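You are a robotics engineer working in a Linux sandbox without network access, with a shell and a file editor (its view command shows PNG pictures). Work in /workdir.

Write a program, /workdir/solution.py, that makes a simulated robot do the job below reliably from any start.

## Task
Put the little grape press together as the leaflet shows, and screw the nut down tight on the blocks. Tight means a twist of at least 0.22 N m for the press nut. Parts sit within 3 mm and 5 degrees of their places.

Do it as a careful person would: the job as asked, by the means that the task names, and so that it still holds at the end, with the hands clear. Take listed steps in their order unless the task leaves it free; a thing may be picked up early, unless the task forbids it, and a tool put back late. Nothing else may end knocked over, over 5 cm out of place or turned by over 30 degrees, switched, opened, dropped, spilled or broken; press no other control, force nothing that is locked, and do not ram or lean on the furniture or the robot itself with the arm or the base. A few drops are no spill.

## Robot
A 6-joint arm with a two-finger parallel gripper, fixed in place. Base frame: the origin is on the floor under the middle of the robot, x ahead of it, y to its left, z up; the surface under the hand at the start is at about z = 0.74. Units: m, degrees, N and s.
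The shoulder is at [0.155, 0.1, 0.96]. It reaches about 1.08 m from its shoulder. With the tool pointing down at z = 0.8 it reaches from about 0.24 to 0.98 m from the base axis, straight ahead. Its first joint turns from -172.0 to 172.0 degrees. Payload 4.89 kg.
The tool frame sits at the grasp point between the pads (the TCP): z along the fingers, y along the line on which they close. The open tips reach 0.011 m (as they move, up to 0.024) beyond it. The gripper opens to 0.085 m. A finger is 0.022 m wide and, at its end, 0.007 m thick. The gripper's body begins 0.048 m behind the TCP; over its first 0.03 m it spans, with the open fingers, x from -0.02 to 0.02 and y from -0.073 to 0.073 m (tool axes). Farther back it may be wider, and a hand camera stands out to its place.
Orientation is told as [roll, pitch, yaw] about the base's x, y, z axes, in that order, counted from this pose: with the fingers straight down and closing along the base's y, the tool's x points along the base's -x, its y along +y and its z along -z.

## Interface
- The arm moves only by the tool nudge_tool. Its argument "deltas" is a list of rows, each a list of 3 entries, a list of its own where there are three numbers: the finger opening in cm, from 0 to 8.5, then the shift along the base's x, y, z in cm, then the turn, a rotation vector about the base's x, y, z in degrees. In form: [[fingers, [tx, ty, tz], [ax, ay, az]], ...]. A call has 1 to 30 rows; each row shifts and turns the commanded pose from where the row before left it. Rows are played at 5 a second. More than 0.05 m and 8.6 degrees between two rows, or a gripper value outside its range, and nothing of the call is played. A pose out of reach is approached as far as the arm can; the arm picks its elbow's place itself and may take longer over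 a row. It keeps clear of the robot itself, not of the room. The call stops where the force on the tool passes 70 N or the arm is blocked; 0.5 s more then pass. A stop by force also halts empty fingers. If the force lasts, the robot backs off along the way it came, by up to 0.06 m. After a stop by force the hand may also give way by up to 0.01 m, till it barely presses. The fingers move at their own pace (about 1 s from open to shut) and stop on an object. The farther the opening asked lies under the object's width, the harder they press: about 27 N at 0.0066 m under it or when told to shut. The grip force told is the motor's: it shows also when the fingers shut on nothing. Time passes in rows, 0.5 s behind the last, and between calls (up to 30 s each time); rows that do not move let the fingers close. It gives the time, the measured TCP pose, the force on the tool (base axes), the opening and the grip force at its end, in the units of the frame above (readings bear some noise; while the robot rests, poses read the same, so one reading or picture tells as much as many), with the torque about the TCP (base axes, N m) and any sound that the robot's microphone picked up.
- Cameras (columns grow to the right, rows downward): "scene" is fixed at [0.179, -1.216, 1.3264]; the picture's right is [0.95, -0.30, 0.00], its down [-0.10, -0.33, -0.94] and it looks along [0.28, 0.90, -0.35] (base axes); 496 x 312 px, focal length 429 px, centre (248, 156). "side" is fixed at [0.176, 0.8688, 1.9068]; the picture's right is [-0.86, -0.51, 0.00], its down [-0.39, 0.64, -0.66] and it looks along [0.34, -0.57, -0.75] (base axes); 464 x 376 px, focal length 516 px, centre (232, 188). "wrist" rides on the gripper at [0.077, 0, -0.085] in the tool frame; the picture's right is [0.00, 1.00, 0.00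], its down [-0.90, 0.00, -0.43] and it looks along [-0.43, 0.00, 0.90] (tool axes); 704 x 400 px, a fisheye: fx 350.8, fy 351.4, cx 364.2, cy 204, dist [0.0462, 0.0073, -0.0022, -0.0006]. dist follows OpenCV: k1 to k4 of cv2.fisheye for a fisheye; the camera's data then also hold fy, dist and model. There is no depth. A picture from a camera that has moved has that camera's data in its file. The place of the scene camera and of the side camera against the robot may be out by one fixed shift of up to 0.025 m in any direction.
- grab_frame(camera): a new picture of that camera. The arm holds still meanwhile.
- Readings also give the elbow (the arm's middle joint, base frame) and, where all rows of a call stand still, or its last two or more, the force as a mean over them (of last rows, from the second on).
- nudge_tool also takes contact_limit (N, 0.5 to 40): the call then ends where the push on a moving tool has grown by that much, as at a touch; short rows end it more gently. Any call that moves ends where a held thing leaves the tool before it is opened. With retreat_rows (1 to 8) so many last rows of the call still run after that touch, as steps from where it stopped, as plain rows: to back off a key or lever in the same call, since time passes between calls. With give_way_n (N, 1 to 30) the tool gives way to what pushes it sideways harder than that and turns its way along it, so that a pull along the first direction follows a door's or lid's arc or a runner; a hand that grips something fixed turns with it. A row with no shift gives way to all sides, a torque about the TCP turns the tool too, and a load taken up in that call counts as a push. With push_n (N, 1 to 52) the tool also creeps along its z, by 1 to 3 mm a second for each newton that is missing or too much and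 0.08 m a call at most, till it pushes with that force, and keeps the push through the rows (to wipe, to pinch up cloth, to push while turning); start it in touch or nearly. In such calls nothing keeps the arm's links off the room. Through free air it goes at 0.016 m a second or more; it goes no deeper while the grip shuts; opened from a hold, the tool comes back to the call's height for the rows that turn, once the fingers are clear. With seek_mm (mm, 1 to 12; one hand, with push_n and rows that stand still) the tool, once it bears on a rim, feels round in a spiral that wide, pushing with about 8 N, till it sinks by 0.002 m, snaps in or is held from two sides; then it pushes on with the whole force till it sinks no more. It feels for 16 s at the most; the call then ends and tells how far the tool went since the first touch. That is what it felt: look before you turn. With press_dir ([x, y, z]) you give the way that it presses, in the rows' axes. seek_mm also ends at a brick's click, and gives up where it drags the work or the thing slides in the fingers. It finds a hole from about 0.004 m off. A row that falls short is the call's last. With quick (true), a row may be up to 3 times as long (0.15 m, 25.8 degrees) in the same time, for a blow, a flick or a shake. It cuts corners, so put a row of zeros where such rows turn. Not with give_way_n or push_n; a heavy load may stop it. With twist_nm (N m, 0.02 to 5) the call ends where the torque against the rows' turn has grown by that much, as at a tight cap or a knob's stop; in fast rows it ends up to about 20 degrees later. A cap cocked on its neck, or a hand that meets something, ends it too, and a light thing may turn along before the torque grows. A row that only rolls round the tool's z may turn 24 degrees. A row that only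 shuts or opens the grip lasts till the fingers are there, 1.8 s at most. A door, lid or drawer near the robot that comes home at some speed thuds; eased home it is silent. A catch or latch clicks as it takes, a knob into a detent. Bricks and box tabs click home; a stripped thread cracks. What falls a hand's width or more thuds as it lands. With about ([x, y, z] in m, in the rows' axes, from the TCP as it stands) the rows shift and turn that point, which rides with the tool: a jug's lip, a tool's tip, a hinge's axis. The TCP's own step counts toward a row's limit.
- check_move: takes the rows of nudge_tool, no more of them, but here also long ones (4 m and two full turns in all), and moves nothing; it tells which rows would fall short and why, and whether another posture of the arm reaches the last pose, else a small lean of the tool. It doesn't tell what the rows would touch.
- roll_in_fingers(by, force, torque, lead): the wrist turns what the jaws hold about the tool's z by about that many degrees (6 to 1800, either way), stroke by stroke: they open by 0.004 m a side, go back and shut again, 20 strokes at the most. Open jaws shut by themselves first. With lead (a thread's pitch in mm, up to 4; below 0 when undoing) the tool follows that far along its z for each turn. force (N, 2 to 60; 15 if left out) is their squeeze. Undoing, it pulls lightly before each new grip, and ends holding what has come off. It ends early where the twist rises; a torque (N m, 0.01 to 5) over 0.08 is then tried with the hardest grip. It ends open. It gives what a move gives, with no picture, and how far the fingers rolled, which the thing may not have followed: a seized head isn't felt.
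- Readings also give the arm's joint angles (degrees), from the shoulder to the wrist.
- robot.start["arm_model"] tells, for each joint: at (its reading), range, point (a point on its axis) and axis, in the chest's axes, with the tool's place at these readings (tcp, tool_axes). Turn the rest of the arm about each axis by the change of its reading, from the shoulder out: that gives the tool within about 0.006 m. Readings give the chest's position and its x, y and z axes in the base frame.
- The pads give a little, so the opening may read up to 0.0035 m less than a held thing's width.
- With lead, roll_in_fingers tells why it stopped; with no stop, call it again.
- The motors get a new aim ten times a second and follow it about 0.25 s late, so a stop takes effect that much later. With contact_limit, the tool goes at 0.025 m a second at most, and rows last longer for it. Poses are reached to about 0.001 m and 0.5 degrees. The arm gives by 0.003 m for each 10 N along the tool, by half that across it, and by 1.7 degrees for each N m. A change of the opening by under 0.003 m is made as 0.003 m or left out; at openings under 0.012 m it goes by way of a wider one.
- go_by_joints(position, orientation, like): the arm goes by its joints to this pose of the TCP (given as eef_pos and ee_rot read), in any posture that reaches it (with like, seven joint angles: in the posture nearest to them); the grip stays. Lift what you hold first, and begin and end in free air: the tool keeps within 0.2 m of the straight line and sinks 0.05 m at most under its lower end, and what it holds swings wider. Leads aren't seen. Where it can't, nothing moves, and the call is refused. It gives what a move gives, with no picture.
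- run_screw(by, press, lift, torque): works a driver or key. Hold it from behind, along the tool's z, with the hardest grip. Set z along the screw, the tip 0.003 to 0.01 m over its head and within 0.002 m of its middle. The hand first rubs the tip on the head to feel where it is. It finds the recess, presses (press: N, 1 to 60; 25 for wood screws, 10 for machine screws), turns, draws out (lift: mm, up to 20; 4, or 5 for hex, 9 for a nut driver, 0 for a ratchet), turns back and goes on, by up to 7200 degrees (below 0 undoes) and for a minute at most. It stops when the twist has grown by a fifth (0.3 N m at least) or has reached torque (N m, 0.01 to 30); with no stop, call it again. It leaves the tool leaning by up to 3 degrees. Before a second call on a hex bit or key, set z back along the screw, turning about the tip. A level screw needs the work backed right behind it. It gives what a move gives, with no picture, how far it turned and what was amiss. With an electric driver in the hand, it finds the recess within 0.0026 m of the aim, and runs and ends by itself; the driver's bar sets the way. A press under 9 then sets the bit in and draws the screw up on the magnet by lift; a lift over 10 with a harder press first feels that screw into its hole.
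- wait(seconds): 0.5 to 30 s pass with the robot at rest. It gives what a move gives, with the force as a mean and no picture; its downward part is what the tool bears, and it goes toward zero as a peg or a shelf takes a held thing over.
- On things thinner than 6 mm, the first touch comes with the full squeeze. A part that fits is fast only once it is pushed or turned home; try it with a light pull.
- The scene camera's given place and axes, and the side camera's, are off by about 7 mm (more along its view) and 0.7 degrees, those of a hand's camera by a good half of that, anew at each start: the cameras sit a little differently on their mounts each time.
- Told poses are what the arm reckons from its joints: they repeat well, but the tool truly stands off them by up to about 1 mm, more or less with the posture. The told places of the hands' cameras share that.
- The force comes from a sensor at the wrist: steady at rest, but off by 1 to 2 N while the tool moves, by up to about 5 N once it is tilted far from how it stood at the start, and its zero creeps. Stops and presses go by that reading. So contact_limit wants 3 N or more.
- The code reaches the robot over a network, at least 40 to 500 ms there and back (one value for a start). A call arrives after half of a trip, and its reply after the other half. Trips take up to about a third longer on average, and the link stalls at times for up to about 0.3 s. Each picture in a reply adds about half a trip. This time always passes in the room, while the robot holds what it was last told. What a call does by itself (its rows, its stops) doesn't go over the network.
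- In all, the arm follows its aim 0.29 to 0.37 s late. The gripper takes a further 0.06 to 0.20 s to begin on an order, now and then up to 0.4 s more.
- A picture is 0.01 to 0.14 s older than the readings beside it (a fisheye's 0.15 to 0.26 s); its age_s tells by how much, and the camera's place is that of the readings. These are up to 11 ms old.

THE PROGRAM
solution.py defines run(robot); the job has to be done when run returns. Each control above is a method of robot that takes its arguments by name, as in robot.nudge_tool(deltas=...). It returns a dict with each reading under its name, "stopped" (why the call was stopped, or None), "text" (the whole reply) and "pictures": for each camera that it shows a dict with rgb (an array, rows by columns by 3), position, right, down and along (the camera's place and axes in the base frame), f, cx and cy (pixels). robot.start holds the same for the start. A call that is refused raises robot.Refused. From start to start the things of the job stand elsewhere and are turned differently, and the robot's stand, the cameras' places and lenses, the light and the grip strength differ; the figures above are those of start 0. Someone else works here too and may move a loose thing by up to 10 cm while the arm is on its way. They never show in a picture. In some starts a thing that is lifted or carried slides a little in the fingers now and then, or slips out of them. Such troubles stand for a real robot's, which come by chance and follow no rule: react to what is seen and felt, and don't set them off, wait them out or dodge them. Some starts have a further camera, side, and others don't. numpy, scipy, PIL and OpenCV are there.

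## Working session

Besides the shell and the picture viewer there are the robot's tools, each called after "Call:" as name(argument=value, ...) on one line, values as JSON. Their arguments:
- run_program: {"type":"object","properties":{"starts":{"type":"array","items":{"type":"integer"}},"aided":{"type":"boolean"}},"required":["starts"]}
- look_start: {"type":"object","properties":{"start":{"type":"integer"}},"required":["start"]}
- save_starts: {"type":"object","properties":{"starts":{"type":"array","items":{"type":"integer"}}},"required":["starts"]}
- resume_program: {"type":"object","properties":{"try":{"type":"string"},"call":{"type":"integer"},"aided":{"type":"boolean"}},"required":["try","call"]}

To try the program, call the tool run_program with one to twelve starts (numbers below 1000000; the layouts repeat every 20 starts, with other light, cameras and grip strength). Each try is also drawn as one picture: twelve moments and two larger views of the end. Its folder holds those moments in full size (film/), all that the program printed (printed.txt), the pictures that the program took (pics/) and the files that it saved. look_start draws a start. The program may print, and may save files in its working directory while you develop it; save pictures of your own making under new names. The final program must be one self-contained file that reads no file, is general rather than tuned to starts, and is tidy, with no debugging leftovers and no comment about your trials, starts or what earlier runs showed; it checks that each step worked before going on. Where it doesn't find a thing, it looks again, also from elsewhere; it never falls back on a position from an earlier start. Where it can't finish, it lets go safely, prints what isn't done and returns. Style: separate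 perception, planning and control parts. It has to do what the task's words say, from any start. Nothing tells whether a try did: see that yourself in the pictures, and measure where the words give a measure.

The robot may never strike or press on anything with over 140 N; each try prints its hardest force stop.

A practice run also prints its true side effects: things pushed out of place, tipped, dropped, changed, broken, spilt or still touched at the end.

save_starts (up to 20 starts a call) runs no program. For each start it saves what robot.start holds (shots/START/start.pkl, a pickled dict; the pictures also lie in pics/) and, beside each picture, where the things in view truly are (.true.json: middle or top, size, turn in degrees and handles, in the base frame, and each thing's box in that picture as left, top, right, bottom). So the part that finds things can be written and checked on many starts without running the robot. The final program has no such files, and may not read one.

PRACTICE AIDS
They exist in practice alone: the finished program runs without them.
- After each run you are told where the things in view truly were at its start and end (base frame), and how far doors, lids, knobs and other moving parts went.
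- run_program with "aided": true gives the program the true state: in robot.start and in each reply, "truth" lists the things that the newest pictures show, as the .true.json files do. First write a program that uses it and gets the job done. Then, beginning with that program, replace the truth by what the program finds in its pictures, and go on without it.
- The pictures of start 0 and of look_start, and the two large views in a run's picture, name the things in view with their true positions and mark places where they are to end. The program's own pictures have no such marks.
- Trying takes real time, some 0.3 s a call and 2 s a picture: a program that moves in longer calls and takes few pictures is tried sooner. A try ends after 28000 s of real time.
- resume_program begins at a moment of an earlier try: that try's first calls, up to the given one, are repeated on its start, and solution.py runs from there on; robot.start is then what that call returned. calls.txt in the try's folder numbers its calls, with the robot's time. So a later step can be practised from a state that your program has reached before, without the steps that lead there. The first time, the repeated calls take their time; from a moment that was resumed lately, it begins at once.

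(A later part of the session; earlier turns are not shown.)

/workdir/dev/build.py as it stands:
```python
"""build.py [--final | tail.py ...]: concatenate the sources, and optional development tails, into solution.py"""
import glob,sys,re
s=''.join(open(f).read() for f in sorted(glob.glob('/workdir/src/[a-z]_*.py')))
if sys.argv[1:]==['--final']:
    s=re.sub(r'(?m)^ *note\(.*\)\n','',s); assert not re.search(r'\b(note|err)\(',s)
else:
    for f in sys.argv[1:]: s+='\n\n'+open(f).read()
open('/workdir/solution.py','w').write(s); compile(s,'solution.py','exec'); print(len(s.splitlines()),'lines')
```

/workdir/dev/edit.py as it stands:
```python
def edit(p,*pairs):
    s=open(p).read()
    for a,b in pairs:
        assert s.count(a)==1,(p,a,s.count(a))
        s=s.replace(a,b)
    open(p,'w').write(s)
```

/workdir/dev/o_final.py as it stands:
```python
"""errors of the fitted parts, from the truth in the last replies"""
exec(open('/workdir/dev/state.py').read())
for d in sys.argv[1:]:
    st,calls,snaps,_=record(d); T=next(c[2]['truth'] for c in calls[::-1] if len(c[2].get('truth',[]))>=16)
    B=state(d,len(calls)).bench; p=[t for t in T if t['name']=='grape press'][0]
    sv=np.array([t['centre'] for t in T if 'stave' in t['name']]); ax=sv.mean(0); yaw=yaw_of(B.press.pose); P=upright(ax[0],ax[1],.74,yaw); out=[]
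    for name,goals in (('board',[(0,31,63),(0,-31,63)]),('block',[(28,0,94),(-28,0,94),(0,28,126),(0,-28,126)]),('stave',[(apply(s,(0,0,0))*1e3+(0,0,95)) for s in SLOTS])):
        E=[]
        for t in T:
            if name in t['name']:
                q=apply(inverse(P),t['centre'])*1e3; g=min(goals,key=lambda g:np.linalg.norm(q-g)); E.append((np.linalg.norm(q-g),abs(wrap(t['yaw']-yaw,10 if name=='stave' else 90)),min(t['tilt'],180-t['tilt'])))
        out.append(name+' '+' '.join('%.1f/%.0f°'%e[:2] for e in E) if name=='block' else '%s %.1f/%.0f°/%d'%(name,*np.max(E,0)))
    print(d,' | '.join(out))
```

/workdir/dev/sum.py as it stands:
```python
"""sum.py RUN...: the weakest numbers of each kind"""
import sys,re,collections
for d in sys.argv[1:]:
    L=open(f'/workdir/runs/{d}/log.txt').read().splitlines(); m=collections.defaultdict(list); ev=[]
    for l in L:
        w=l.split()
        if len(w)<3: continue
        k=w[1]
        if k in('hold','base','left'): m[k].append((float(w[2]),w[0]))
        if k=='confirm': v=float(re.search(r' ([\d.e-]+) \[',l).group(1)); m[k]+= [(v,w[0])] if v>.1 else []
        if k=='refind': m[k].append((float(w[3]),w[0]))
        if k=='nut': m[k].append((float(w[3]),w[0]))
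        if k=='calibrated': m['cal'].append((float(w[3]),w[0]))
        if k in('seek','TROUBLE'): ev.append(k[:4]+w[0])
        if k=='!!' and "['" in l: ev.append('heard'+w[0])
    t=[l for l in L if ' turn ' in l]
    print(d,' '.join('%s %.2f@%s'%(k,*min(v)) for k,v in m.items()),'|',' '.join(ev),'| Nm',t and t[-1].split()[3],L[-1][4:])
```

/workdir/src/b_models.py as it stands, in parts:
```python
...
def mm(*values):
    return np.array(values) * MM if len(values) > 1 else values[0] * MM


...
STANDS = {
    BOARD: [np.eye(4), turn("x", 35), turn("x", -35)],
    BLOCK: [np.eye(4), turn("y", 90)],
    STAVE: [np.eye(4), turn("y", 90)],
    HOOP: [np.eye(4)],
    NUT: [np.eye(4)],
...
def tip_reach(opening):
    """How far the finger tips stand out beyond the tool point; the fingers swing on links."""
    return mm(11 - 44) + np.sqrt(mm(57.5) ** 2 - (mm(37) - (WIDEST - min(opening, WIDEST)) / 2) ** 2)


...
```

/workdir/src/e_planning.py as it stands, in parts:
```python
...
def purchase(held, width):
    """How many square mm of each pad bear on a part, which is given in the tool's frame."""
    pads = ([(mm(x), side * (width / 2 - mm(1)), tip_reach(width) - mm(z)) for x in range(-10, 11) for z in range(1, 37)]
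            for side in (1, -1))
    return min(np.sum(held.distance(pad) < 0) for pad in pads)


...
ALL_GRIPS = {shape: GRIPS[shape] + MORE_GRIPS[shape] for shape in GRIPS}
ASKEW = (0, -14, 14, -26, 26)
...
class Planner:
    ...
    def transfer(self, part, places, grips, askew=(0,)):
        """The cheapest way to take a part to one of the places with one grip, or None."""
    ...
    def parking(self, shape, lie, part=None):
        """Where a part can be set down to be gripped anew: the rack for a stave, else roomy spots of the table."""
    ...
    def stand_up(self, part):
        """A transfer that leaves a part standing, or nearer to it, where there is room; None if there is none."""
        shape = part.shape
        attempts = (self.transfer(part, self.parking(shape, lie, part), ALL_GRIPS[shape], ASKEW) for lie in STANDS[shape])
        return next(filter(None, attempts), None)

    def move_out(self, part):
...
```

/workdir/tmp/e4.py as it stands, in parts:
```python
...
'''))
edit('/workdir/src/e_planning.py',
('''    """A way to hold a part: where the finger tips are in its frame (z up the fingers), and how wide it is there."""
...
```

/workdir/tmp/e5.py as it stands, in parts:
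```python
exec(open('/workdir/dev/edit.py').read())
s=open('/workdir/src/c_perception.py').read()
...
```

Call:
run_program(starts=[35,36,37,38,39,40,42], aided=true)

```text
start 35: the program ran to its end; ended at 1105 s after 427 calls; force stops 0; side effects: none; picture: runs/029_start35/film.png
truly, at the start (base frame, m): grape press middle [0.736, -0.001, 0.827], turned -101.0 degrees; half board middle [0.619, -0.232, 0.758], turned -85.0 degrees; half board middle [0.56, -0.455, 0.758], turned 93.0 degrees; notched block middle [0.914, -0.177, 0.759], turned 166.0 degrees; notched block middle [0.81, -0.212, 0.759], turned -134.0 degrees; notched block middle [0.711, -0.222, 0.759], turned -10.0 degrees; notched block middle [0.752, -0.377, 0.759], turned -23.0 degrees; oak stave middle [0.646, 0.329, 0.798], turned -87.0 degrees; oak stave middle [0.649, 0.277, 0.798], turned -87.0 degrees; oak stave middle [0.652, 0.225, 0.798], turned -87.0 degrees; oak stave middle [0.691, 0.331, 0.798], turned -87.0 degrees; oak stave middle [0.694, 0.279, 0.798], turned -87.0 degrees; oak stave middle [0.697, 0.227, 0.798], turned -87.0 degrees; oak stave middle [0.736, 0.333, 0.798], turned -87.0 degrees; oak stave middle [0.739, 0.281, 0.798], turned -87.0 degrees; oak stave middle [0.742, 0.229, 0.798], turned -87.0 degrees
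truly, at the end (base frame, m): grape press middle [0.736, -0.001, 0.827], turned -101.0 degrees; half board middle [0.78, -0.01, 0.803], turned -101.0 degrees; half board middle [0.718, 0.001, 0.803], turned 79.0 degrees; notched block middle [0.776, -0.009, 0.866], turned 80.0 degrees; notched block middle [0.754, 0.023, 0.834], turned 170.0 degrees; notched block middle [0.744, -0.031, 0.834], turned -11.0 degrees; notched block middle [0.721, 0.001, 0.866], turned -101.0 degrees; oak stave middle [0.813, -0.016, 0.835], turned -100.0 degrees; oak stave middle [0.748, -0.069, 0.835], turned 179.0 degrees; oak stave middle [0.806, 0.028, 0.835], turned -60.0 degrees; oak stave middle [0.685, -0.015, 0.835], turned -80.0 degrees; oak stave middle [0.771, 0.057, 0.835], turned -21.0 degrees; oak stave middle [0.707, -0.054, 0.835], turned -41.0 degrees; oak stave middle [0.692, 0.029, 0.835], turned -120.0 degrees; oak stave middle [0.79, -0.054, 0.835], turned -141.0 degrees; oak stave middle [0.728, 0.057, 0.835], turned 20.0 degrees
The press is together and its nut is tight.

start 36: the program ran to its end; ended at 1058 s after 436 calls; force stops 0; side effects: none; picture: runs/029_start36/film.png
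truly, at the start (base frame, m): grape press middle [0.8, -0.055, 0.827], turned -87.0 degrees; half board middle [0.632, -0.259, 0.758], turned -111.0 degrees; half board middle [0.642, -0.411, 0.758], turned 11.0 degrees; notched block middle [0.553, -0.135, 0.759], turned 124.0 degrees; notched block middle [0.557, -0.313, 0.759], turned -93.0 degrees; notched block middle [0.755, -0.294, 0.759], turned 83.0 degrees; notched block middle [0.672, -0.504, 0.759], turned 130.0 degrees; oak stave middle [0.58, 0.22, 0.798], turned -92.0 degrees; oak stave middle [0.578, 0.168, 0.798], turned -92.0 degrees; oak stave middle [0.576, 0.117, 0.798], turned -92.0 degrees; oak stave middle [0.625, 0.219, 0.798], turned -92.0 degrees; oak stave middle [0.623, 0.167, 0.798], turned -92.0 degrees; oak stave middle [0.621, 0.115, 0.798], turned -92.0 degrees; oak stave middle [0.67, 0.217, 0.798], turned -92.0 degrees; oak stave middle [0.668, 0.165, 0.798], turned -92.0 degrees; oak stave middle [0.666, 0.113, 0.798], turned -92.0 degrees
truly, at the end (base frame, m): grape press middle [0.801, -0.055, 0.827], turned -87.0 degrees; half board middle [0.846, -0.053, 0.803], turned -86.0 degrees; half board middle [0.783, -0.056, 0.803], turned 94.0 degrees; notched block middle [0.816, -0.082, 0.834], turned -177.0 degrees; notched block middle [0.786, -0.056, 0.866], turned -87.0 degrees; notched block middle [0.812, -0.026, 0.834], turned -177.0 degrees; notched block middle [0.842, -0.054, 0.866], turned 93.0 degrees; oak stave middle [0.879, -0.051, 0.835], turned -87.0 degrees; oak stave middle [0.752, -0.035, 0.835], turned -107.0 degrees; oak stave middle [0.821, 0.01, 0.835], turned -7.0 degrees; oak stave middle [0.754, -0.08, 0.835], turned -67.0 degrees; oak stave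 middle [0.866, -0.092, 0.835], turned -126.0 degrees; oak stave middle [0.785, -0.112, 0.835], turned -26.0 degrees; oak stave middle [0.829, -0.117, 0.835], turned -166.0 degrees; oak stave middle [0.861, -0.01, 0.835], turned -47.0 degrees; oak stave middle [0.778, 0.0, 0.835], turned 33.0 degrees
The press is together and its nut is tight.

start 37: the program ran to its end; ended at 1108 s after 438 calls; force stops 0; side effects: none; picture: runs/029_start37/film.png
truly, at the start (base frame, m): grape press middle [0.42, -0.569, 0.827], turned -129.0 degrees; half board middle [0.282, -0.427, 0.758], turned 14.0 degrees; half board middle [0.093, -0.756, 0.758], turned -167.0 degrees; notched block middle [0.164, -0.505, 0.759], turned 68.0 degrees; notched block middle [-0.017, -0.81, 0.759], turned -82.0 degrees; notched block middle [0.26, -0.722, 0.759], turned -20.0 degrees; notched block middle [0.215, -0.886, 0.759], turned 26.0 degrees; oak stave middle [0.5, -0.201, 0.798], turned -137.0 degrees; oak stave middle [0.462, -0.237, 0.798], turned -137.0 degrees; oak stave middle [0.423, -0.272, 0.798], turned -137.0 degrees; oak stave middle [0.53, -0.234, 0.798], turned -137.0 degrees; oak stave middle [0.492, -0.27, 0.798], turned -137.0 degrees; oak stave middle [0.454, -0.305, 0.798], turned -137.0 degrees; oak stave middle [0.561, -0.268, 0.798], turned -137.0 degrees; oak stave middle [0.523, -0.303, 0.798], turned -137.0 degrees; oak stave middle [0.484, -0.338, 0.798], turned -137.0 degrees
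truly, at the end (base frame, m): grape press middle [0.42, -0.569, 0.827], turned -129.0 degrees; half board middle [0.405, -0.558, 0.803], turned 51.0 degrees; half board middle [0.454, -0.597, 0.803], turned -129.0 degrees; notched block middle [0.412, -0.598, 0.834], turned 141.0 degrees; notched block middle [0.408, -0.558, 0.866], turned -129.0 degrees; notched block middle [0.448, -0.555, 0.834], turned -39.0 degrees; notched block middle [0.451, -0.594, 0.866], turned 51.0 degrees; oak stave middle [0.48, -0.618, 0.835], turned -129.0 degrees; oak stave middle [0.396, -0.521, 0.835], turned -149.0 degrees; oak stave middle [0.442, -0.64, 0.835], turned -169.0 degrees; oak stave middle [0.368, -0.555, 0.835], turned -109.0 degrees; oak stave middle [0.479, -0.534, 0.835], turned -49.0 degrees; oak stave middle [0.369, -0.6, 0.835], turned -69.0 degrees; oak stave middle [0.398, -0.634, 0.835], turned 151.0 degrees; oak stave middle [0.495, -0.576, 0.835], turned -89.0 degrees; oak stave middle [0.44, -0.513, 0.835], turned -9.0 degrees
Trouble: the half board is not where it was.
The press is together and its nut is tight.

start 38: the program ran to its end; ended at 1013 s after 432 calls; force stops 0; side effects: none; picture: runs/029_start38/film.png
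truly, at the start (base frame, m): grape press middle [0.648, -0.071, 0.827], turned -87.0 degrees; half board middle [0.518, -0.332, 0.758], turned 162.0 degrees; half board middle [0.528, -0.481, 0.758], turned 90.0 degrees; notched block middle [0.598, -0.24, 0.759], turned -1.0 degrees; notched block middle [0.714, -0.289, 0.759], turned -3.0 degrees; notched block middle [0.816, -0.252, 0.759], turned 120.0 degrees; notched block middle [0.47, -0.217, 0.759], turned 6.0 degrees; oak stave middle [0.514, 0.225, 0.798], turned -90.0 degrees; oak stave middle [0.515, 0.173, 0.798], turned -90.0 degrees; oak stave middle [0.515, 0.121, 0.798], turned -90.0 degrees; oak stave middle [0.559, 0.225, 0.798], turned -90.0 degrees; oak stave middle [0.56, 0.173, 0.798], turned -90.0 degrees; oak stave middle [0.56, 0.121, 0.798], turned -90.0 degrees; oak stave middle [0.604, 0.225, 0.798], turned -90.0 degrees; oak stave middle [0.605, 0.173, 0.798], turned -90.0 degrees; oak stave middle [0.605, 0.121, 0.798], turned -90.0 degrees
truly, at the end (base frame, m): grape press middle [0.648, -0.071, 0.827], turned -87.0 degrees; half board middle [0.63, -0.072, 0.803], turned 93.0 degrees; half board middle [0.693, -0.069, 0.803], turned -87.0 degrees; notched block middle [0.66, -0.042, 0.834], turned 3.0 degrees; notched block middle [0.663, -0.098, 0.834], turned 3.0 degrees; notched block middle [0.634, -0.071, 0.866], turned 93.0 degrees; notched block middle [0.689, -0.069, 0.866], turned -88.0 degrees; oak stave middle [0.726, -0.067, 0.835], turned -87.0 degrees; oak stave middle [0.676, -0.133, 0.835], turned -167.0 degrees; oak stave middle [0.708, -0.026, 0.835], turned -47.0 degrees; oak stave middle [0.601, -0.095, 0.835], turned -67.0 degrees; oak stave middle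 [0.669, -0.005, 0.835], turned -7.0 degrees; oak stave middle [0.632, -0.128, 0.835], turned -27.0 degrees; oak stave middle [0.599, -0.051, 0.835], turned -107.0 degrees; oak stave middle [0.713, -0.109, 0.835], turned -127.0 degrees; oak stave middle [0.626, -0.016, 0.835], turned 33.0 degrees
The press is together and its nut is tight.

start 39: the program ran to its end; ended at 1066 s after 439 calls; force stops 0; side effects: none; picture: runs/029_start39/film.png
truly, at the start (base frame, m): grape press middle [0.707, -0.035, 0.827], turned -93.0 degrees; half board middle [0.749, -0.244, 0.758], turned -177.0 degrees; half board middle [0.558, -0.354, 0.758], turned -93.0 degrees; notched block middle [0.743, -0.382, 0.759], turned -176.0 degrees; notched block middle [0.89, -0.363, 0.759], turned 71.0 degrees; notched block middle [0.676, -0.456, 0.759], turned 25.0 degrees; notched block middle [0.909, -0.228, 0.759], turned -30.0 degrees; oak stave middle [0.659, 0.264, 0.798], turned -79.0 degrees; oak stave middle [0.669, 0.213, 0.798], turned -79.0 degrees; oak stave middle [0.679, 0.161, 0.798], turned -79.0 degrees; oak stave middle [0.703, 0.272, 0.798], turned -79.0 degrees; oak stave middle [0.713, 0.221, 0.798], turned -79.0 degrees; oak stave middle [0.723, 0.17, 0.798], turned -79.0 degrees; oak stave middle [0.747, 0.281, 0.798], turned -79.0 degrees; oak stave middle [0.757, 0.23, 0.798], turned -79.0 degrees; oak stave middle [0.767, 0.179, 0.798], turned -79.0 degrees
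truly, at the end (base frame, m): grape press middle [0.708, -0.035, 0.827], turned -93.0 degrees; half board middle [0.69, -0.034, 0.803], turned 87.0 degrees; half board middle [0.752, -0.038, 0.803], turned -93.0 degrees; notched block middle [0.719, -0.064, 0.834], turned 176.0 degrees; notched block middle [0.749, -0.038, 0.866], turned 86.0 degrees; notched block middle [0.693, -0.033, 0.866], turned 86.0 degrees; notched block middle [0.722, -0.008, 0.834], turned -4.0 degrees; oak stave middle [0.661, -0.01, 0.835], turned -113.0 degrees; oak stave middle [0.768, -0.08, 0.835], turned -132.0 degrees; oak stave middle [0.691, 0.022, 0.835], turned 27.0 degrees; oak stave middle [0.659, -0.055, 0.835], turned -73.0 degrees; oak stave middle [0.735, 0.028, 0.835], turned -13.0 degrees; oak stave middle [0.686, -0.09, 0.835], turned -33.0 degrees; oak stave middle [0.786, -0.04, 0.835], turned -93.0 degrees; oak stave middle [0.728, -0.101, 0.835], turned 7.0 degrees; oak stave middle [0.773, 0.003, 0.835], turned -53.0 degrees
The press is together and its nut is tight.

start 40: the program ran to its end; ended at 1081 s after 456 calls; force stops 0; side effects: none; picture: runs/029_start40/film.png
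truly, at the start (base frame, m): grape press middle [0.575, 0.011, 0.827], turned 4.0 degrees; half board middle [0.386, 0.067, 0.758], turned 128.0 degrees; half board middle [0.583, -0.351, 0.758], turned -131.0 degrees; notched block middle [0.593, -0.215, 0.759], turned 111.0 degrees; notched block middle [0.431, -0.241, 0.759], turned 130.0 degrees; notched block middle [0.787, -0.06, 0.759], turned 78.0 degrees; notched block middle [0.793, -0.345, 0.759], turned 130.0 degrees; oak stave middle [0.479, 0.317, 0.798], turned -93.0 degrees; oak stave middle [0.476, 0.265, 0.798], turned -93.0 degrees; oak stave middle [0.473, 0.213, 0.798], turned -93.0 degrees; oak stave middle [0.524, 0.314, 0.798], turned -93.0 degrees; oak stave middle [0.521, 0.262, 0.798], turned -93.0 degrees; oak stave middle [0.518, 0.21, 0.798], turned -93.0 degrees; oak stave middle [0.568, 0.312, 0.798], turned -93.0 degrees; oak stave middle [0.566, 0.26, 0.798], turned -93.0 degrees; oak stave middle [0.563, 0.208, 0.798], turned -93.0 degrees
truly, at the end (base frame, m): grape press middle [0.575, 0.011, 0.827], turned 4.0 degrees; half board middle [0.577, -0.007, 0.803], turned -176.0 degrees; half board middle [0.573, 0.055, 0.803], turned 4.0 degrees; notched block middle [0.603, 0.026, 0.834], turned 94.0 degrees; notched block middle [0.576, -0.004, 0.866], turned -176.0 degrees; notched block middle [0.547, 0.022, 0.834], turned 94.0 degrees; notched block middle [0.572, 0.053, 0.866], turned -176.0 degrees; oak stave middle [0.57, 0.089, 0.835], turned -176.0 degrees; oak stave middle [0.637, 0.04, 0.835], turned -76.0 degrees; oak stave middle [0.529, 0.071, 0.835], turned -136.0 degrees; oak stave middle [0.6, -0.036, 0.835], turned -156.0 degrees; oak stave middle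 [0.51, 0.031, 0.835], turned -96.0 degrees; oak stave middle [0.633, -0.005, 0.835], turned -116.0 degrees; oak stave middle [0.556, -0.038, 0.835], turned 164.0 degrees; oak stave middle [0.612, 0.077, 0.835], turned -36.0 degrees; oak stave middle [0.52, -0.012, 0.835], turned 124.0 degrees
Trouble: the block slipped out of the fingers.
The press is together and its nut is tight.

start 42: the program ran to its end; ended at 1083 s after 441 calls; force stops 0; side effects: none; picture: runs/029_start42/film.png
truly, at the start (base frame, m): grape press middle [0.473, -0.606, 0.827], turned -137.0 degrees; half board middle [0.2, -0.644, 0.758], turned -121.0 degrees; half board middle [0.097, -0.944, 0.758], turned 141.0 degrees; notched block middle [0.201, -0.753, 0.759], turned 58.0 degrees; notched block middle [0.394, -0.839, 0.759], turned 5.0 degrees; notched block middle [0.366, -0.448, 0.759], turned 152.0 degrees; notched block middle [0.05, -0.731, 0.759], turned 28.0 degrees; oak stave middle [0.598, -0.264, 0.798], turned -146.0 degrees; oak stave middle [0.555, -0.293, 0.798], turned -146.0 degrees; oak stave middle [0.512, -0.322, 0.798], turned -146.0 degrees; oak stave middle [0.623, -0.301, 0.798], turned -146.0 degrees; oak stave middle [0.58, -0.33, 0.798], turned -146.0 degrees; oak stave middle [0.537, -0.36, 0.798], turned -146.0 degrees; oak stave middle [0.648, -0.338, 0.798], turned -146.0 degrees; oak stave middle [0.605, -0.368, 0.798], turned -146.0 degrees; oak stave middle [0.562, -0.397, 0.798], turned -146.0 degrees
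truly, at the end (base frame, m): grape press middle [0.473, -0.606, 0.827], turned -137.0 degrees; half board middle [0.502, -0.639, 0.803], turned -138.0 degrees; half board middle [0.46, -0.593, 0.803], turned 42.0 degrees; notched block middle [0.462, -0.596, 0.866], turned 42.0 degrees; notched block middle [0.461, -0.635, 0.834], turned 132.0 degrees; notched block middle [0.502, -0.597, 0.834], turned 132.0 degrees; notched block middle [0.499, -0.637, 0.866], turned 42.0 degrees; oak stave middle [0.525, -0.664, 0.835], turned -137.0 degrees; oak stave middle [0.456, -0.556, 0.835], turned -157.0 degrees; oak stave middle [0.484, -0.681, 0.835], turned -177.0 degrees; oak stave middle [0.424, -0.585, 0.835], turned -117.0 degrees; oak stave middle [0.536, -0.58, 0.835], turned 123.0 degrees; oak stave middle [0.418, -0.63, 0.835], turned -77.0 degrees; oak stave middle [0.442, -0.667, 0.835], turned 142.0 degrees; oak stave middle [0.545, -0.624, 0.835], turned -98.0 degrees; oak stave middle [0.501, -0.554, 0.835], turned -17.0 degrees
The press is together and its nut is tight.
```

```bash
cd /workdir && python3 dev/o_final.py 029_start35 029_start36 029_start37 029_start38 029_start39 029_start40 029_start42 2>&1 | tail -30; python3 dev/sum.py 029_start35 029_start36 029_start37 029_start38 029_start39 029_start40 029_start42 2>&1 | cut -c1-260 | tail -60
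```

```text
029_start35 board 0.7/0°/0 | block 0.5/1° 0.4/1° 0.7/0° 0.4/0° | stave 0.9/1°/0
029_start36 board 1.3/1°/0 | block 0.5/0° 0.3/0° 0.3/0° 1.5/0° | stave 1.0/1°/0
029_start37 board 0.9/0°/0 | block 0.5/0° 1.2/0° 0.7/0° 0.6/0° | stave 0.6/0°/0
029_start38 board 1.1/0°/0 | block 0.3/0° 0.5/0° 0.9/0° 0.4/1° | stave 0.8/0°/0
029_start39 board 0.7/0°/0 | block 0.4/1° 0.8/1° 1.5/1° 0.2/1° | stave 1.1/1°/0
029_start40 board 1.0/0°/0 | block 1.0/0° 0.2/0° 0.8/0° 1.0/0° | stave 0.9/0°/0
029_start42 board 0.5/0°/0 | block 1.1/0° 0.7/0° 0.2/0° 1.2/0° | stave 1.0/1°/0
029_start35 cal 0.95@35 confirm 0.54@166 hold 0.64@88 base 0.77@285 left 0.62@249 refind 0.63@426 nut 0.75@292 | seek232 | Nm 0.51 cpu 81.6 rss 418
029_start36 cal 0.93@35 confirm 0.56@151 hold 0.63@231 base 0.78@283 left 0.54@149 refind 0.72@261 nut 0.75@355 |  | Nm 0.56 cpu 85.4 rss 418
029_start37 cal 0.95@31 confirm 0.61@220 hold 0.60@114 base 0.66@297 left 0.61@232 refind 0.66@437 nut 0.83@304 | TROU50 | Nm 0.52 cpu 94.1 rss 408
029_start38 cal 0.93@35 confirm 0.59@167 hold 0.62@230 base 0.81@282 left 0.55@219 refind 0.62@431 nut 0.77@372 |  | Nm 0.65 cpu 85.1 rss 414
029_start39 cal 0.95@35 confirm 0.55@178 hold 0.61@201 base 0.68@282 left 0.51@176 refind 0.68@438 nut 0.72@373 |  | Nm 0.58 cpu 83.3 rss 423
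029_start40 cal 0.94@35 confirm 0.47@173 hold 0.60@191 base 0.64@303 left 0.54@169 refind 0.64@455 nut 0.77@312 | TROU99 | Nm 0.62 cpu 92.5 rss 406
029_start42 cal 0.85@31 confirm 0.54@163 hold 0.55@184 base 0.68@295 left 0.50@145 refind 0.63@259 nut 0.71@367 | seek142 seek186 | Nm 0.52 cpu 83.5 rss 399
```

View /workdir/runs/029_start40/film.png

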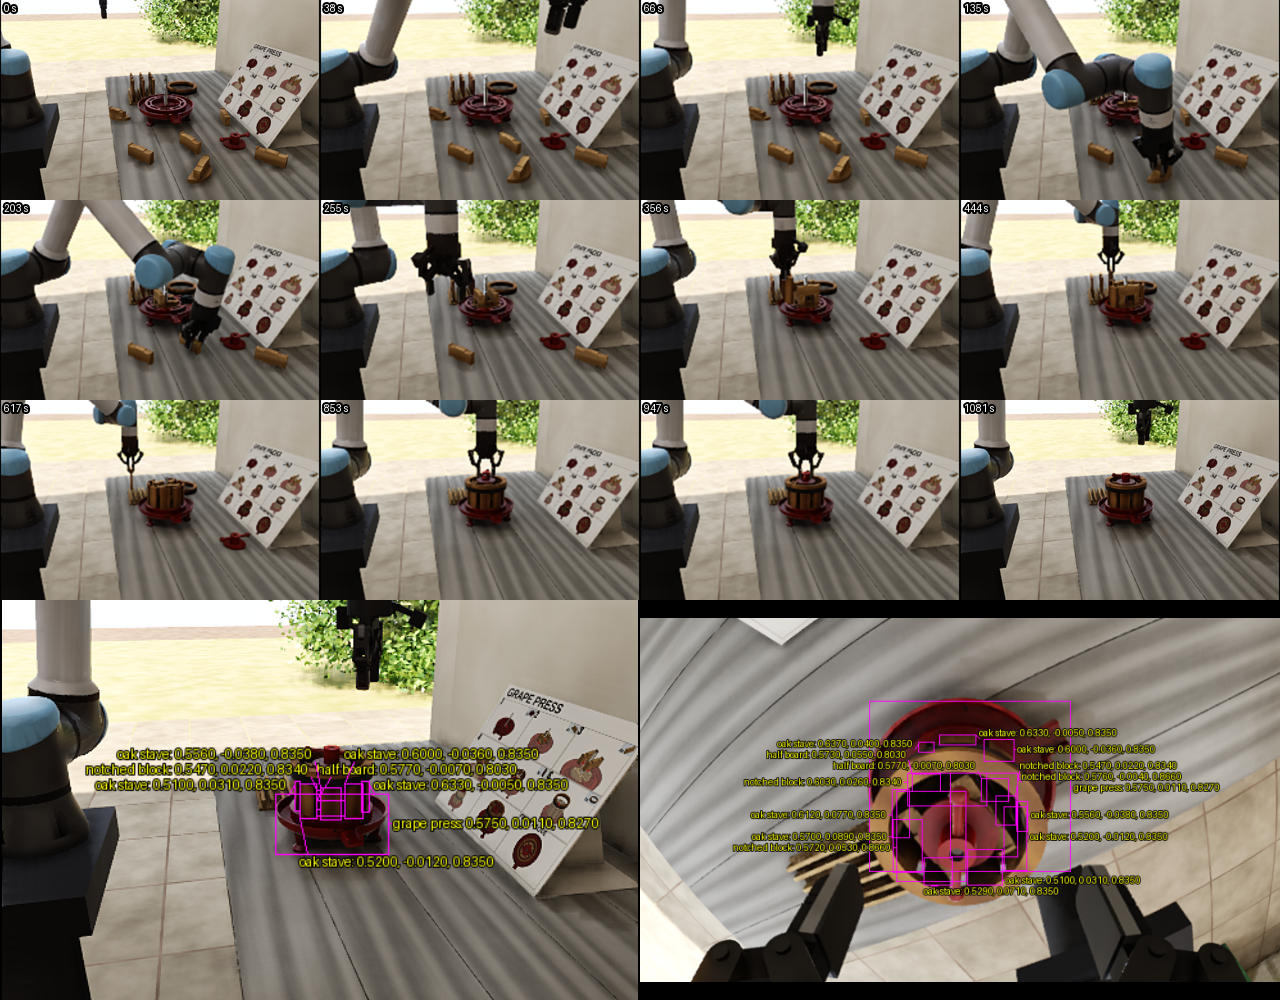

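```bash
cd /workdir && sed -n '169p;357p' src/e_planning.py && python3 - <<'E'
exec(open('dev/edit.py').read())
edit('src/e_planning.py',
("""    pads = ([(mm(x), side * (width / 2 - mm(1)), tip_reach(width) - mm(z)) for x in range(-10, 11) for z in range(1, 37)]
            for side in (1, -1))
""","""    pads = ([(mm(x), side * (width / 2 - mm(1)), tip_reach(width) - mm(z))
             for x in range(-10, 11) for z in range(1, 37)] for side in (1, -1))
"""),
("""        attempts = (self.transfer(part, self.parking(shape, lie, part), ALL_GRIPS[shape], ASKEW) for lie in STANDS[shape])
        return next(filter(None, attempts), None)
""","""        choices = (self.parking(shape, lie, part) for lie in STANDS[shape])
        return next(filter(None, (self.transfer(part, places, ALL_GRIPS[shape], ASKEW) for places in choices)), None)
"""))
E
awk 'length>120 && !/note\(/ {print FILENAME": "FNR": "length}' src/*.py; python3 dev/build.py dev/t_log.py dev/t_drop.py
```

```text
    pads = ([(mm(x), side * (width / 2 - mm(1)), tip_reach(width) - mm(z)) for x in range(-10, 11) for z in range(1, 37)]
        attempts = (self.transfer(part, self.parking(shape, lie, part), ALL_GRIPS[shape], ASKEW) for lie in STANDS[shape])
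2404 lines
```

Call:
run_program(starts=[29,30,32,33,35,37,39], aided=true)

```text
start 29: the program ran to its end; ended at 1721 s after 619 calls; force stops 0; side effects: none; picture: runs/030_start29/film.png
truly, at the start (base frame, m): grape press middle [0.587, 0.616, 0.827], turned 140.0 degrees; half board middle [0.818, 0.201, 0.758], turned 84.0 degrees; half board middle [0.701, 0.287, 0.758], turned -86.0 degrees; notched block middle [0.697, 0.431, 0.759], turned 83.0 degrees; notched block middle [0.507, 0.416, 0.759], turned 170.0 degrees; notched block middle [0.794, 0.373, 0.759], turned -114.0 degrees; notched block middle [0.667, 0.179, 0.759], turned -22.0 degrees; oak stave middle [0.223, 0.71, 0.798], turned -35.0 degrees; oak stave middle [0.266, 0.681, 0.798], turned -35.0 degrees; oak stave middle [0.309, 0.651, 0.798], turned -35.0 degrees; oak stave middle [0.249, 0.747, 0.798], turned -35.0 degrees; oak stave middle [0.291, 0.718, 0.798], turned -35.0 degrees; oak stave middle [0.334, 0.688, 0.798], turned -35.0 degrees; oak stave middle [0.274, 0.784, 0.798], turned -35.0 degrees; oak stave middle [0.317, 0.755, 0.798], turned -35.0 degrees; oak stave middle [0.36, 0.725, 0.798], turned -35.0 degrees
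truly, at the end (base frame, m): grape press middle [0.587, 0.616, 0.827], turned 140.0 degrees; half board middle [0.559, 0.583, 0.803], turned 140.0 degrees; half board middle [0.599, 0.631, 0.803], turned -39.0 degrees; notched block middle [0.601, 0.589, 0.834], turned 50.0 degrees; notched block middle [0.597, 0.628, 0.866], turned 140.0 degrees; notched block middle [0.557, 0.624, 0.834], turned -130.0 degrees; notched block middle [0.561, 0.585, 0.866], turned -40.0 degrees; oak stave middle [0.601, 0.667, 0.835], turned -20.0 degrees; oak stave middle [0.537, 0.556, 0.835], turned -40.0 degrees; oak stave middle [0.578, 0.54, 0.835], turned 0.0 degrees; oak stave middle [0.635, 0.638, 0.835], turned -60.0 degrees; oak stave middle [0.62, 0.556, 0.835], turned 40.0 degrees; oak stave middle [0.556, 0.666, 0.835], turned -160.0 degrees; oak stave middle [0.523, 0.639, 0.835], turned -120.0 degrees; oak stave middle [0.514, 0.595, 0.835], turned -80.0 degrees; oak stave middle [0.642, 0.594, 0.835], turned -100.0 degrees
Trouble: the half board slipped out of the fingers.
Trouble: the arm did not get where it was sent.
Trouble: the half board slipped out of the fingers.
Trouble: the block slipped out of the fingers.
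Trouble: the fingers did not close on the block as they should.
Trouble: the fingers did not close on the block as they should.
Trouble: the fingers did not close on the block as they should.
Trouble: the fingers did not close on the block as they should.
Trouble: the fingers did not close on the block as they should.
Trouble: the block cannot be made out between the fingers.
Trouble: the block slipped out of the fingers.
Trouble: the stave slipped out of the fingers.
Trouble: a stave had to be pushed into the open.
The press is together and its nut is tight.

start 30: the program ran to its end; ended at 1110 s after 400 calls; force stops 0; side effects: none; picture: runs/030_start30/film.png
truly, at the start (base frame, m): grape press middle [0.649, 0.048, 0.827], turned 94.0 degrees; half board middle [0.601, -0.162, 0.758], turned 39.0 degrees; half board middle [0.532, -0.425, 0.758], turned 107.0 degrees; notched block middle [0.702, -0.185, 0.759], turned 90.0 degrees; notched block middle [0.658, -0.409, 0.759], turned -2.0 degrees; notched block middle [0.634, -0.327, 0.759], turned -177.0 degrees; notched block middle [0.776, -0.288, 0.759], turned -32.0 degrees; oak stave middle [0.58, 0.398, 0.798], turned -82.0 degrees; oak stave middle [0.588, 0.347, 0.798], turned -82.0 degrees; oak stave middle [0.595, 0.295, 0.798], turned -82.0 degrees; oak stave middle [0.625, 0.405, 0.798], turned -82.0 degrees; oak stave middle [0.632, 0.353, 0.798], turned -82.0 degrees; oak stave middle [0.64, 0.302, 0.798], turned -82.0 degrees; oak stave middle [0.669, 0.411, 0.798], turned -82.0 degrees; oak stave middle [0.677, 0.36, 0.798], turned -82.0 degrees; oak stave middle [0.685, 0.308, 0.798], turned -82.0 degrees
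truly, at the end (base frame, m): grape press middle [0.649, 0.048, 0.827], turned 94.0 degrees; half board middle [0.605, 0.045, 0.803], turned 94.0 degrees; half board middle [0.667, 0.05, 0.803], turned -86.0 degrees; notched block middle [0.635, 0.075, 0.834], turned -175.0 degrees; notched block middle [0.609, 0.045, 0.866], turned -86.0 degrees; notched block middle [0.639, 0.019, 0.834], turned -176.0 degrees; notched block middle [0.664, 0.05, 0.866], turned 94.0 degrees; oak stave middle [0.62, 0.11, 0.835], turned -166.0 degrees; oak stave middle [0.584, 0.085, 0.835], turned -126.0 degrees; oak stave middle [0.672, -0.006, 0.835], turned -146.0 degrees; oak stave middle [0.699, 0.03, 0.835], turned -106.0 degrees; oak stave middle [0.63, -0.017, 0.835], turned -6.0 degrees; oak stave middle [0.664, 0.105, 0.835], turned 154.0 degrees; oak stave middle [0.695, 0.074, 0.835], turned -66.0 degrees; oak stave middle [0.572, 0.043, 0.835], turned -86.0 degrees; oak stave middle [0.589, 0.002, 0.835], turned -46.0 degrees
Trouble: the block slipped out of the fingers.
Trouble: the block slipped out of the fingers.
Trouble: the stave slipped out of the fingers.
Trouble: the nut slipped out of the fingers.
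The press is together and its nut is tight.

start 32: the program ran to its end; ended at 1404 s after 523 calls; force stops 0; side effects: none; picture: runs/030_start32/film.png
truly, at the start (base frame, m): grape press middle [0.504, 0.453, 0.827], turned -41.0 degrees; half board middle [0.706, 0.528, 0.758], turned 132.0 degrees; half board middle [0.599, 0.25, 0.758], turned -46.0 degrees; notched block middle [0.679, 0.314, 0.759], turned -132.0 degrees; notched block middle [0.713, 0.16, 0.759], turned 155.0 degrees; notched block middle [0.69, 0.093, 0.759], turned -63.0 degrees; notched block middle [0.721, 0.266, 0.759], turned 82.0 degrees; oak stave middle [0.209, 0.546, 0.798], turned -44.0 degrees; oak stave middle [0.246, 0.51, 0.798], turned -44.0 degrees; oak stave middle [0.283, 0.474, 0.798], turned -44.0 degrees; oak stave middle [0.24, 0.578, 0.798], turned -44.0 degrees; oak stave middle [0.277, 0.542, 0.798], turned -44.0 degrees; oak stave middle [0.315, 0.506, 0.798], turned -44.0 degrees; oak stave middle [0.271, 0.611, 0.798], turned -44.0 degrees; oak stave middle [0.309, 0.575, 0.798], turned -44.0 degrees; oak stave middle [0.346, 0.538, 0.798], turned -44.0 degrees
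truly, at the end (base frame, m): grape press middle [0.504, 0.453, 0.827], turned -41.0 degrees; half board middle [0.492, 0.438, 0.803], turned 141.0 degrees; half board middle [0.532, 0.485, 0.803], turned -41.0 degrees; notched block middle [0.491, 0.479, 0.834], turned -130.0 degrees; notched block middle [0.53, 0.483, 0.866], turned 140.0 degrees; notched block middle [0.495, 0.44, 0.866], turned -41.0 degrees; notched block middle [0.534, 0.443, 0.834], turned 51.0 degrees; oak stave middle [0.489, 0.402, 0.835], turned -21.0 degrees; oak stave middle [0.471, 0.513, 0.835], turned -141.0 degrees; oak stave middle [0.534, 0.401, 0.835], turned 19.0 degrees; oak stave middle [0.455, 0.431, 0.835], turned -61.0 degrees; oak stave middle [0.577, 0.474, 0.835], turned -81.0 degrees; oak stave middle [0.554, 0.512, 0.835], turned -41.0 degrees; oak stave middle [0.569, 0.429, 0.835], turned -121.0 degrees; oak stave middle [0.513, 0.528, 0.835], turned -1.0 degrees; oak stave middle [0.448, 0.475, 0.835], turned 79.0 degrees
Trouble: the half board slipped out of the fingers.
Trouble: the block slipped out of the fingers.
Trouble: the block slipped out of the fingers.
Trouble: the block slipped out of the fingers.
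Trouble: the stave slipped out of the fingers.
Trouble: a stave had to be pushed into the open.
Trouble: the stave slipped out of the fingers.
Trouble: the stave cannot be made out between the fingers.
The press is together and its nut is tight.

start 33: the program ran to its end; ended at 935 s after 342 calls; force stops 0; side effects: none; picture: runs/030_start33/film.png
truly, at the start (base frame, m): grape press middle [0.599, 0.011, 0.827], turned -93.0 degrees; half board middle [0.515, -0.406, 0.758], turned -168.0 degrees; half board middle [0.644, -0.185, 0.758], turned 29.0 degrees; notched block middle [0.807, -0.154, 0.759], turned -5.0 degrees; notched block middle [0.542, -0.303, 0.759], turned 112.0 degrees; notched block middle [0.467, -0.16, 0.759], turned 162.0 degrees; notched block middle [0.453, -0.289, 0.759], turned -76.0 degrees; oak stave middle [0.53, 0.312, 0.798], turned -100.0 degrees; oak stave middle [0.521, 0.261, 0.798], turned -100.0 degrees; oak stave middle [0.512, 0.209, 0.798], turned -100.0 degrees; oak stave middle [0.574, 0.304, 0.798], turned -100.0 degrees; oak stave middle [0.565, 0.253, 0.798], turned -100.0 degrees; oak stave middle [0.556, 0.202, 0.798], turned -100.0 degrees; oak stave middle [0.618, 0.296, 0.798], turned -100.0 degrees; oak stave middle [0.61, 0.245, 0.798], turned -100.0 degrees; oak stave middle [0.601, 0.194, 0.798], turned -100.0 degrees
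truly, at the end (base frame, m): grape press middle [0.599, 0.011, 0.827], turned -93.0 degrees; half board middle [0.643, 0.009, 0.803], turned -93.0 degrees; half board middle [0.581, 0.012, 0.803], turned 87.0 degrees; notched block middle [0.611, -0.017, 0.834], turned -3.0 degrees; notched block middle [0.64, 0.009, 0.866], turned 87.0 degrees; notched block middle [0.614, 0.039, 0.834], turned 177.0 degrees; notched block middle [0.584, 0.012, 0.866], turned -93.0 degrees; oak stave middle [0.676, 0.007, 0.835], turned -93.0 degrees; oak stave middle [0.619, -0.054, 0.835], turned -173.0 degrees; oak stave middle [0.664, 0.05, 0.835], turned -53.0 degrees; oak stave middle [0.55, -0.008, 0.835], turned -73.0 degrees; oak stave middle [0.626, 0.073, 0.835], turned 167.0 degrees; oak stave middle [0.576, -0.044, 0.835], turned -33.0 degrees; oak stave middle [0.552, 0.036, 0.835], turned -113.0 degrees; oak stave middle [0.658, -0.034, 0.835], turned -133.0 degrees; oak stave middle [0.582, 0.068, 0.835], turned 27.0 degrees
Trouble: the half board is not where it was.
Trouble: the block slipped out of the fingers.
Trouble: the nut slipped out of the fingers.
The press is together and its nut is tight.

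start 35: the program ran to its end; ended at 2905 s after 1042 calls; force stops 0; side effects: none; picture: runs/030_start35/film.png
truly, at the start (base frame, m): grape press middle [0.736, -0.001, 0.827], turned -101.0 degrees; half board middle [0.619, -0.232, 0.758], turned -85.0 degrees; half board middle [0.56, -0.455, 0.758], turned 93.0 degrees; notched block middle [0.914, -0.177, 0.759], turned 166.0 degrees; notched block middle [0.81, -0.212, 0.759], turned -134.0 degrees; notched block middle [0.711, -0.222, 0.759], turned -10.0 degrees; notched block middle [0.752, -0.377, 0.759], turned -23.0 degrees; oak stave middle [0.646, 0.329, 0.798], turned -87.0 degrees; oak stave middle [0.649, 0.277, 0.798], turned -87.0 degrees; oak stave middle [0.652, 0.225, 0.798], turned -87.0 degrees; oak stave middle [0.691, 0.331, 0.798], turned -87.0 degrees; oak stave middle [0.694, 0.279, 0.798], turned -87.0 degrees; oak stave middle [0.697, 0.227, 0.798], turned -87.0 degrees; oak stave middle [0.736, 0.333, 0.798], turned -87.0 degrees; oak stave middle [0.739, 0.281, 0.798], turned -87.0 degrees; oak stave middle [0.742, 0.229, 0.798], turned -87.0 degrees
truly, at the end (base frame, m): grape press middle [0.736, -0.001, 0.827], turned -101.0 degrees; half board middle [0.78, -0.01, 0.803], turned -101.0 degrees; half board middle [0.718, 0.001, 0.803], turned 79.0 degrees; notched block middle [0.755, 0.023, 0.834], turned 170.0 degrees; notched block middle [0.777, -0.01, 0.866], turned 78.0 degrees; notched block middle [0.744, -0.032, 0.834], turned -10.0 degrees; notched block middle [0.722, -0.001, 0.866], turned -101.0 degrees; oak stave middle [0.647, 0.328, 0.798], turned -87.0 degrees; oak stave middle [0.748, -0.069, 0.835], turned 179.0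 degrees; oak stave middle [0.806, 0.028, 0.835], turned -61.0 degrees; oak stave middle [0.728, 0.163, 0.76], turned -16.0 degrees; oak stave middle [0.772, 0.057, 0.835], turned -21.0 degrees; oak stave middle [0.707, -0.053, 0.835], turned -41.0 degrees; oak stave middle [0.702, 0.048, 0.838], turned -121.0 degrees; oak stave middle [0.79, -0.054, 0.835], turned -141.0 degrees; oak stave middle [0.73, 0.056, 0.836], turned 20.0 degrees
Trouble: the half board slipped out of the fingers.
Trouble: the half board may not have stayed in its place.
Trouble: the block slipped out of the fingers.
Trouble: the block slipped out of the fingers.
Trouble: the block does not go into its place.
Trouble: the block slipped out of the fingers.
Trouble: the stave slipped out of the fingers.
Trouble: the fingers did not close on the stave as they should.
Trouble: the stave does not go into its place.
Trouble: the fingers did not close on the stave as they should.
Trouble: the stave does not go into its place.
Trouble: the stave does not go into its place.
Trouble: the stave is not where it was.
Trouble: the stave slipped out of the fingers.
Trouble: the stave does not go into its place.
Trouble: the stave slipped out of the fingers.
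Trouble: the stave does not go into its place.
Trouble: the stave is not where it was.
Trouble: the fingers did not close on the stave as they should.
Not done: 3 x stave not fitted; 1 x hoop not fitted; 1 x nut not fitted; the nut is not screwed tight.

start 37: the program ran to its end; ended at 1295 s after 439 calls; force stops 0; side effects: none; picture: runs/030_start37/film.png
truly, at the start (base frame, m): grape press middle [0.42, -0.569, 0.827], turned -129.0 degrees; half board middle [0.282, -0.427, 0.758], turned 14.0 degrees; half board middle [0.093, -0.756, 0.758], turned -167.0 degrees; notched block middle [0.164, -0.505, 0.759], turned 68.0 degrees; notched block middle [-0.017, -0.81, 0.759], turned -82.0 degrees; notched block middle [0.26, -0.722, 0.759], turned -20.0 degrees; notched block middle [0.215, -0.886, 0.759], turned 26.0 degrees; oak stave middle [0.5, -0.201, 0.798], turned -137.0 degrees; oak stave middle [0.462, -0.237, 0.798], turned -137.0 degrees; oak stave middle [0.423, -0.272, 0.798], turned -137.0 degrees; oak stave middle [0.53, -0.234, 0.798], turned -137.0 degrees; oak stave middle [0.492, -0.27, 0.798], turned -137.0 degrees; oak stave middle [0.454, -0.305, 0.798], turned -137.0 degrees; oak stave middle [0.561, -0.268, 0.798], turned -137.0 degrees; oak stave middle [0.523, -0.303, 0.798], turned -137.0 degrees; oak stave middle [0.484, -0.338, 0.798], turned -137.0 degrees
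truly, at the end (base frame, m): grape press middle [0.42, -0.569, 0.827], turned -129.0 degrees; half board middle [0.405, -0.557, 0.803], turned 51.0 degrees; half board middle [0.454, -0.596, 0.803], turned -129.0 degrees; notched block middle [0.413, -0.599, 0.834], turned 141.0 degrees; notched block middle [0.408, -0.559, 0.866], turned -129.0 degrees; notched block middle [0.448, -0.555, 0.834], turned -39.0 degrees; notched block middle [0.452, -0.595, 0.866], turned 51.0 degrees; oak stave middle [0.369, -0.555, 0.835], turned -109.0 degrees; oak stave middle [0.398, -0.634, 0.835], turned 151.0 degrees; oak stave middle [0.494, -0.576, 0.835], turned -89.0 degrees; oak stave middle [0.397, -0.521, 0.835], turned -149.0 degrees; oak stave middle [0.442, -0.641, 0.835], turned -169.0 degrees; oak stave middle [0.369, -0.6, 0.835], turned -69.0 degrees; oak stave middle [0.479, -0.534, 0.835], turned 131.0 degrees; oak stave middle [0.533, -0.631, 0.745], turned -6.0 degrees; oak stave middle [0.44, -0.513, 0.835], turned -9.0 degrees
Trouble: the half board slipped out of the fingers.
Trouble: the half board is not where it was.
Trouble: the stave slipped out of the fingers.
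Trouble: no stave can be taken to its place.
Trouble: no stave can be taken to its place.
Trouble: no stave can be taken to its place.
Trouble: no stave can be taken to its place.
Trouble: no stave can be taken to its place.
Trouble: no stave can be taken to its place.
Trouble: no stave can be taken to its place.
Trouble: no stave can be taken to its place.
Trouble: no stave can be taken to its place.
Trouble: no stave can be taken to its place.
Trouble: no stave can be taken to its place.
Trouble: no stave can be taken to its place.
Trouble: no stave can be taken to its place.
Trouble: no stave can be taken to its place.
Not done: 1 x stave not fitted; 1 x hoop not fitted; 1 x nut not fitted; the nut is not screwed tight.

start 39: the program ran to its end; ended at 2271 s after 894 calls; force stops 0; side effects: none; picture: runs/030_start39/film.png
truly, at the start (base frame, m): grape press middle [0.707, -0.035, 0.827], turned -93.0 degrees; half board middle [0.749, -0.244, 0.758], turned -177.0 degrees; half board middle [0.558, -0.354, 0.758], turned -93.0 degrees; notched block middle [0.743, -0.382, 0.759], turned -176.0 degrees; notched block middle [0.89, -0.363, 0.759], turned 71.0 degrees; notched block middle [0.676, -0.456, 0.759], turned 25.0 degrees; notched block middle [0.909, -0.228, 0.759], turned -30.0 degrees; oak stave middle [0.659, 0.264, 0.798], turned -79.0 degrees; oak stave middle [0.669, 0.213, 0.798], turned -79.0 degrees; oak stave middle [0.679, 0.161, 0.798], turned -79.0 degrees; oak stave middle [0.703, 0.272, 0.798], turned -79.0 degrees; oak stave middle [0.713, 0.221, 0.798], turned -79.0 degrees; oak stave middle [0.723, 0.17, 0.798], turned -79.0 degrees; oak stave middle [0.747, 0.281, 0.798], turned -79.0 degrees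; oak stave middle [0.757, 0.23, 0.798], turned -79.0 degrees; oak stave middle [0.767, 0.179, 0.798], turned -79.0 degrees
truly, at the end (base frame, m): grape press middle [0.707, -0.035, 0.827], turned -93.0 degrees; half board middle [0.69, -0.034, 0.803], turned 87.0 degrees; half board middle [0.752, -0.038, 0.803], turned -93.0 degrees; notched block middle [0.722, -0.008, 0.834], turned 177.0 degrees; notched block middle [0.72, -0.064, 0.834], turned -3.0 degrees; notched block middle [0.693, -0.034, 0.866], turned 87.0 degrees; notched block middle [0.748, -0.037, 0.866], turned 87.0 degrees; oak stave middle [0.728, -0.1, 0.835], turned 7.0 degrees; oak stave middle [0.791, 0.293, 0.772], turned 111.0 degrees; oak stave middle [0.691, 0.022, 0.835], turned 27.0 degrees; oak stave middle [0.661, -0.011, 0.835], turned -113.0 degrees; oak stave middle [0.768, -0.08, 0.835], turned 49.0 degrees; oak stave middle [0.685, -0.09, 0.835], turned -33.0 degrees; oak stave middle [0.658, -0.055, 0.835], turned -73.0 degrees; oak stave middle [0.735, 0.028, 0.835], turned -13.0 degrees; oak stave middle [0.772, 0.004, 0.835], turned -53.0 degrees
Trouble: the half board slipped out of the fingers.
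Trouble: the block slipped out of the fingers.
Trouble: the block slipped out of the fingers.
Trouble: the stave slipped out of the fingers.
Trouble: the stave slipped out of the fingers.
Trouble: the stave slipped out of the fingers.
Trouble: the stave does not go into its place.
Trouble: the stave does not go into its place.
Trouble: the stave is not where it was.
Trouble: no stave can be taken to its place.
Trouble: the fingers did not close on the stave as they should.
Trouble: the fingers did not close on the stave as they should.
Trouble: the stave is not where it was.
Trouble: the stave is not where it was.
Trouble: the stave is not where it was.
Not done: 1 x stave not fitted; 1 x hoop not fitted; 1 x nut not fitted; the nut is not screwed tight.
```

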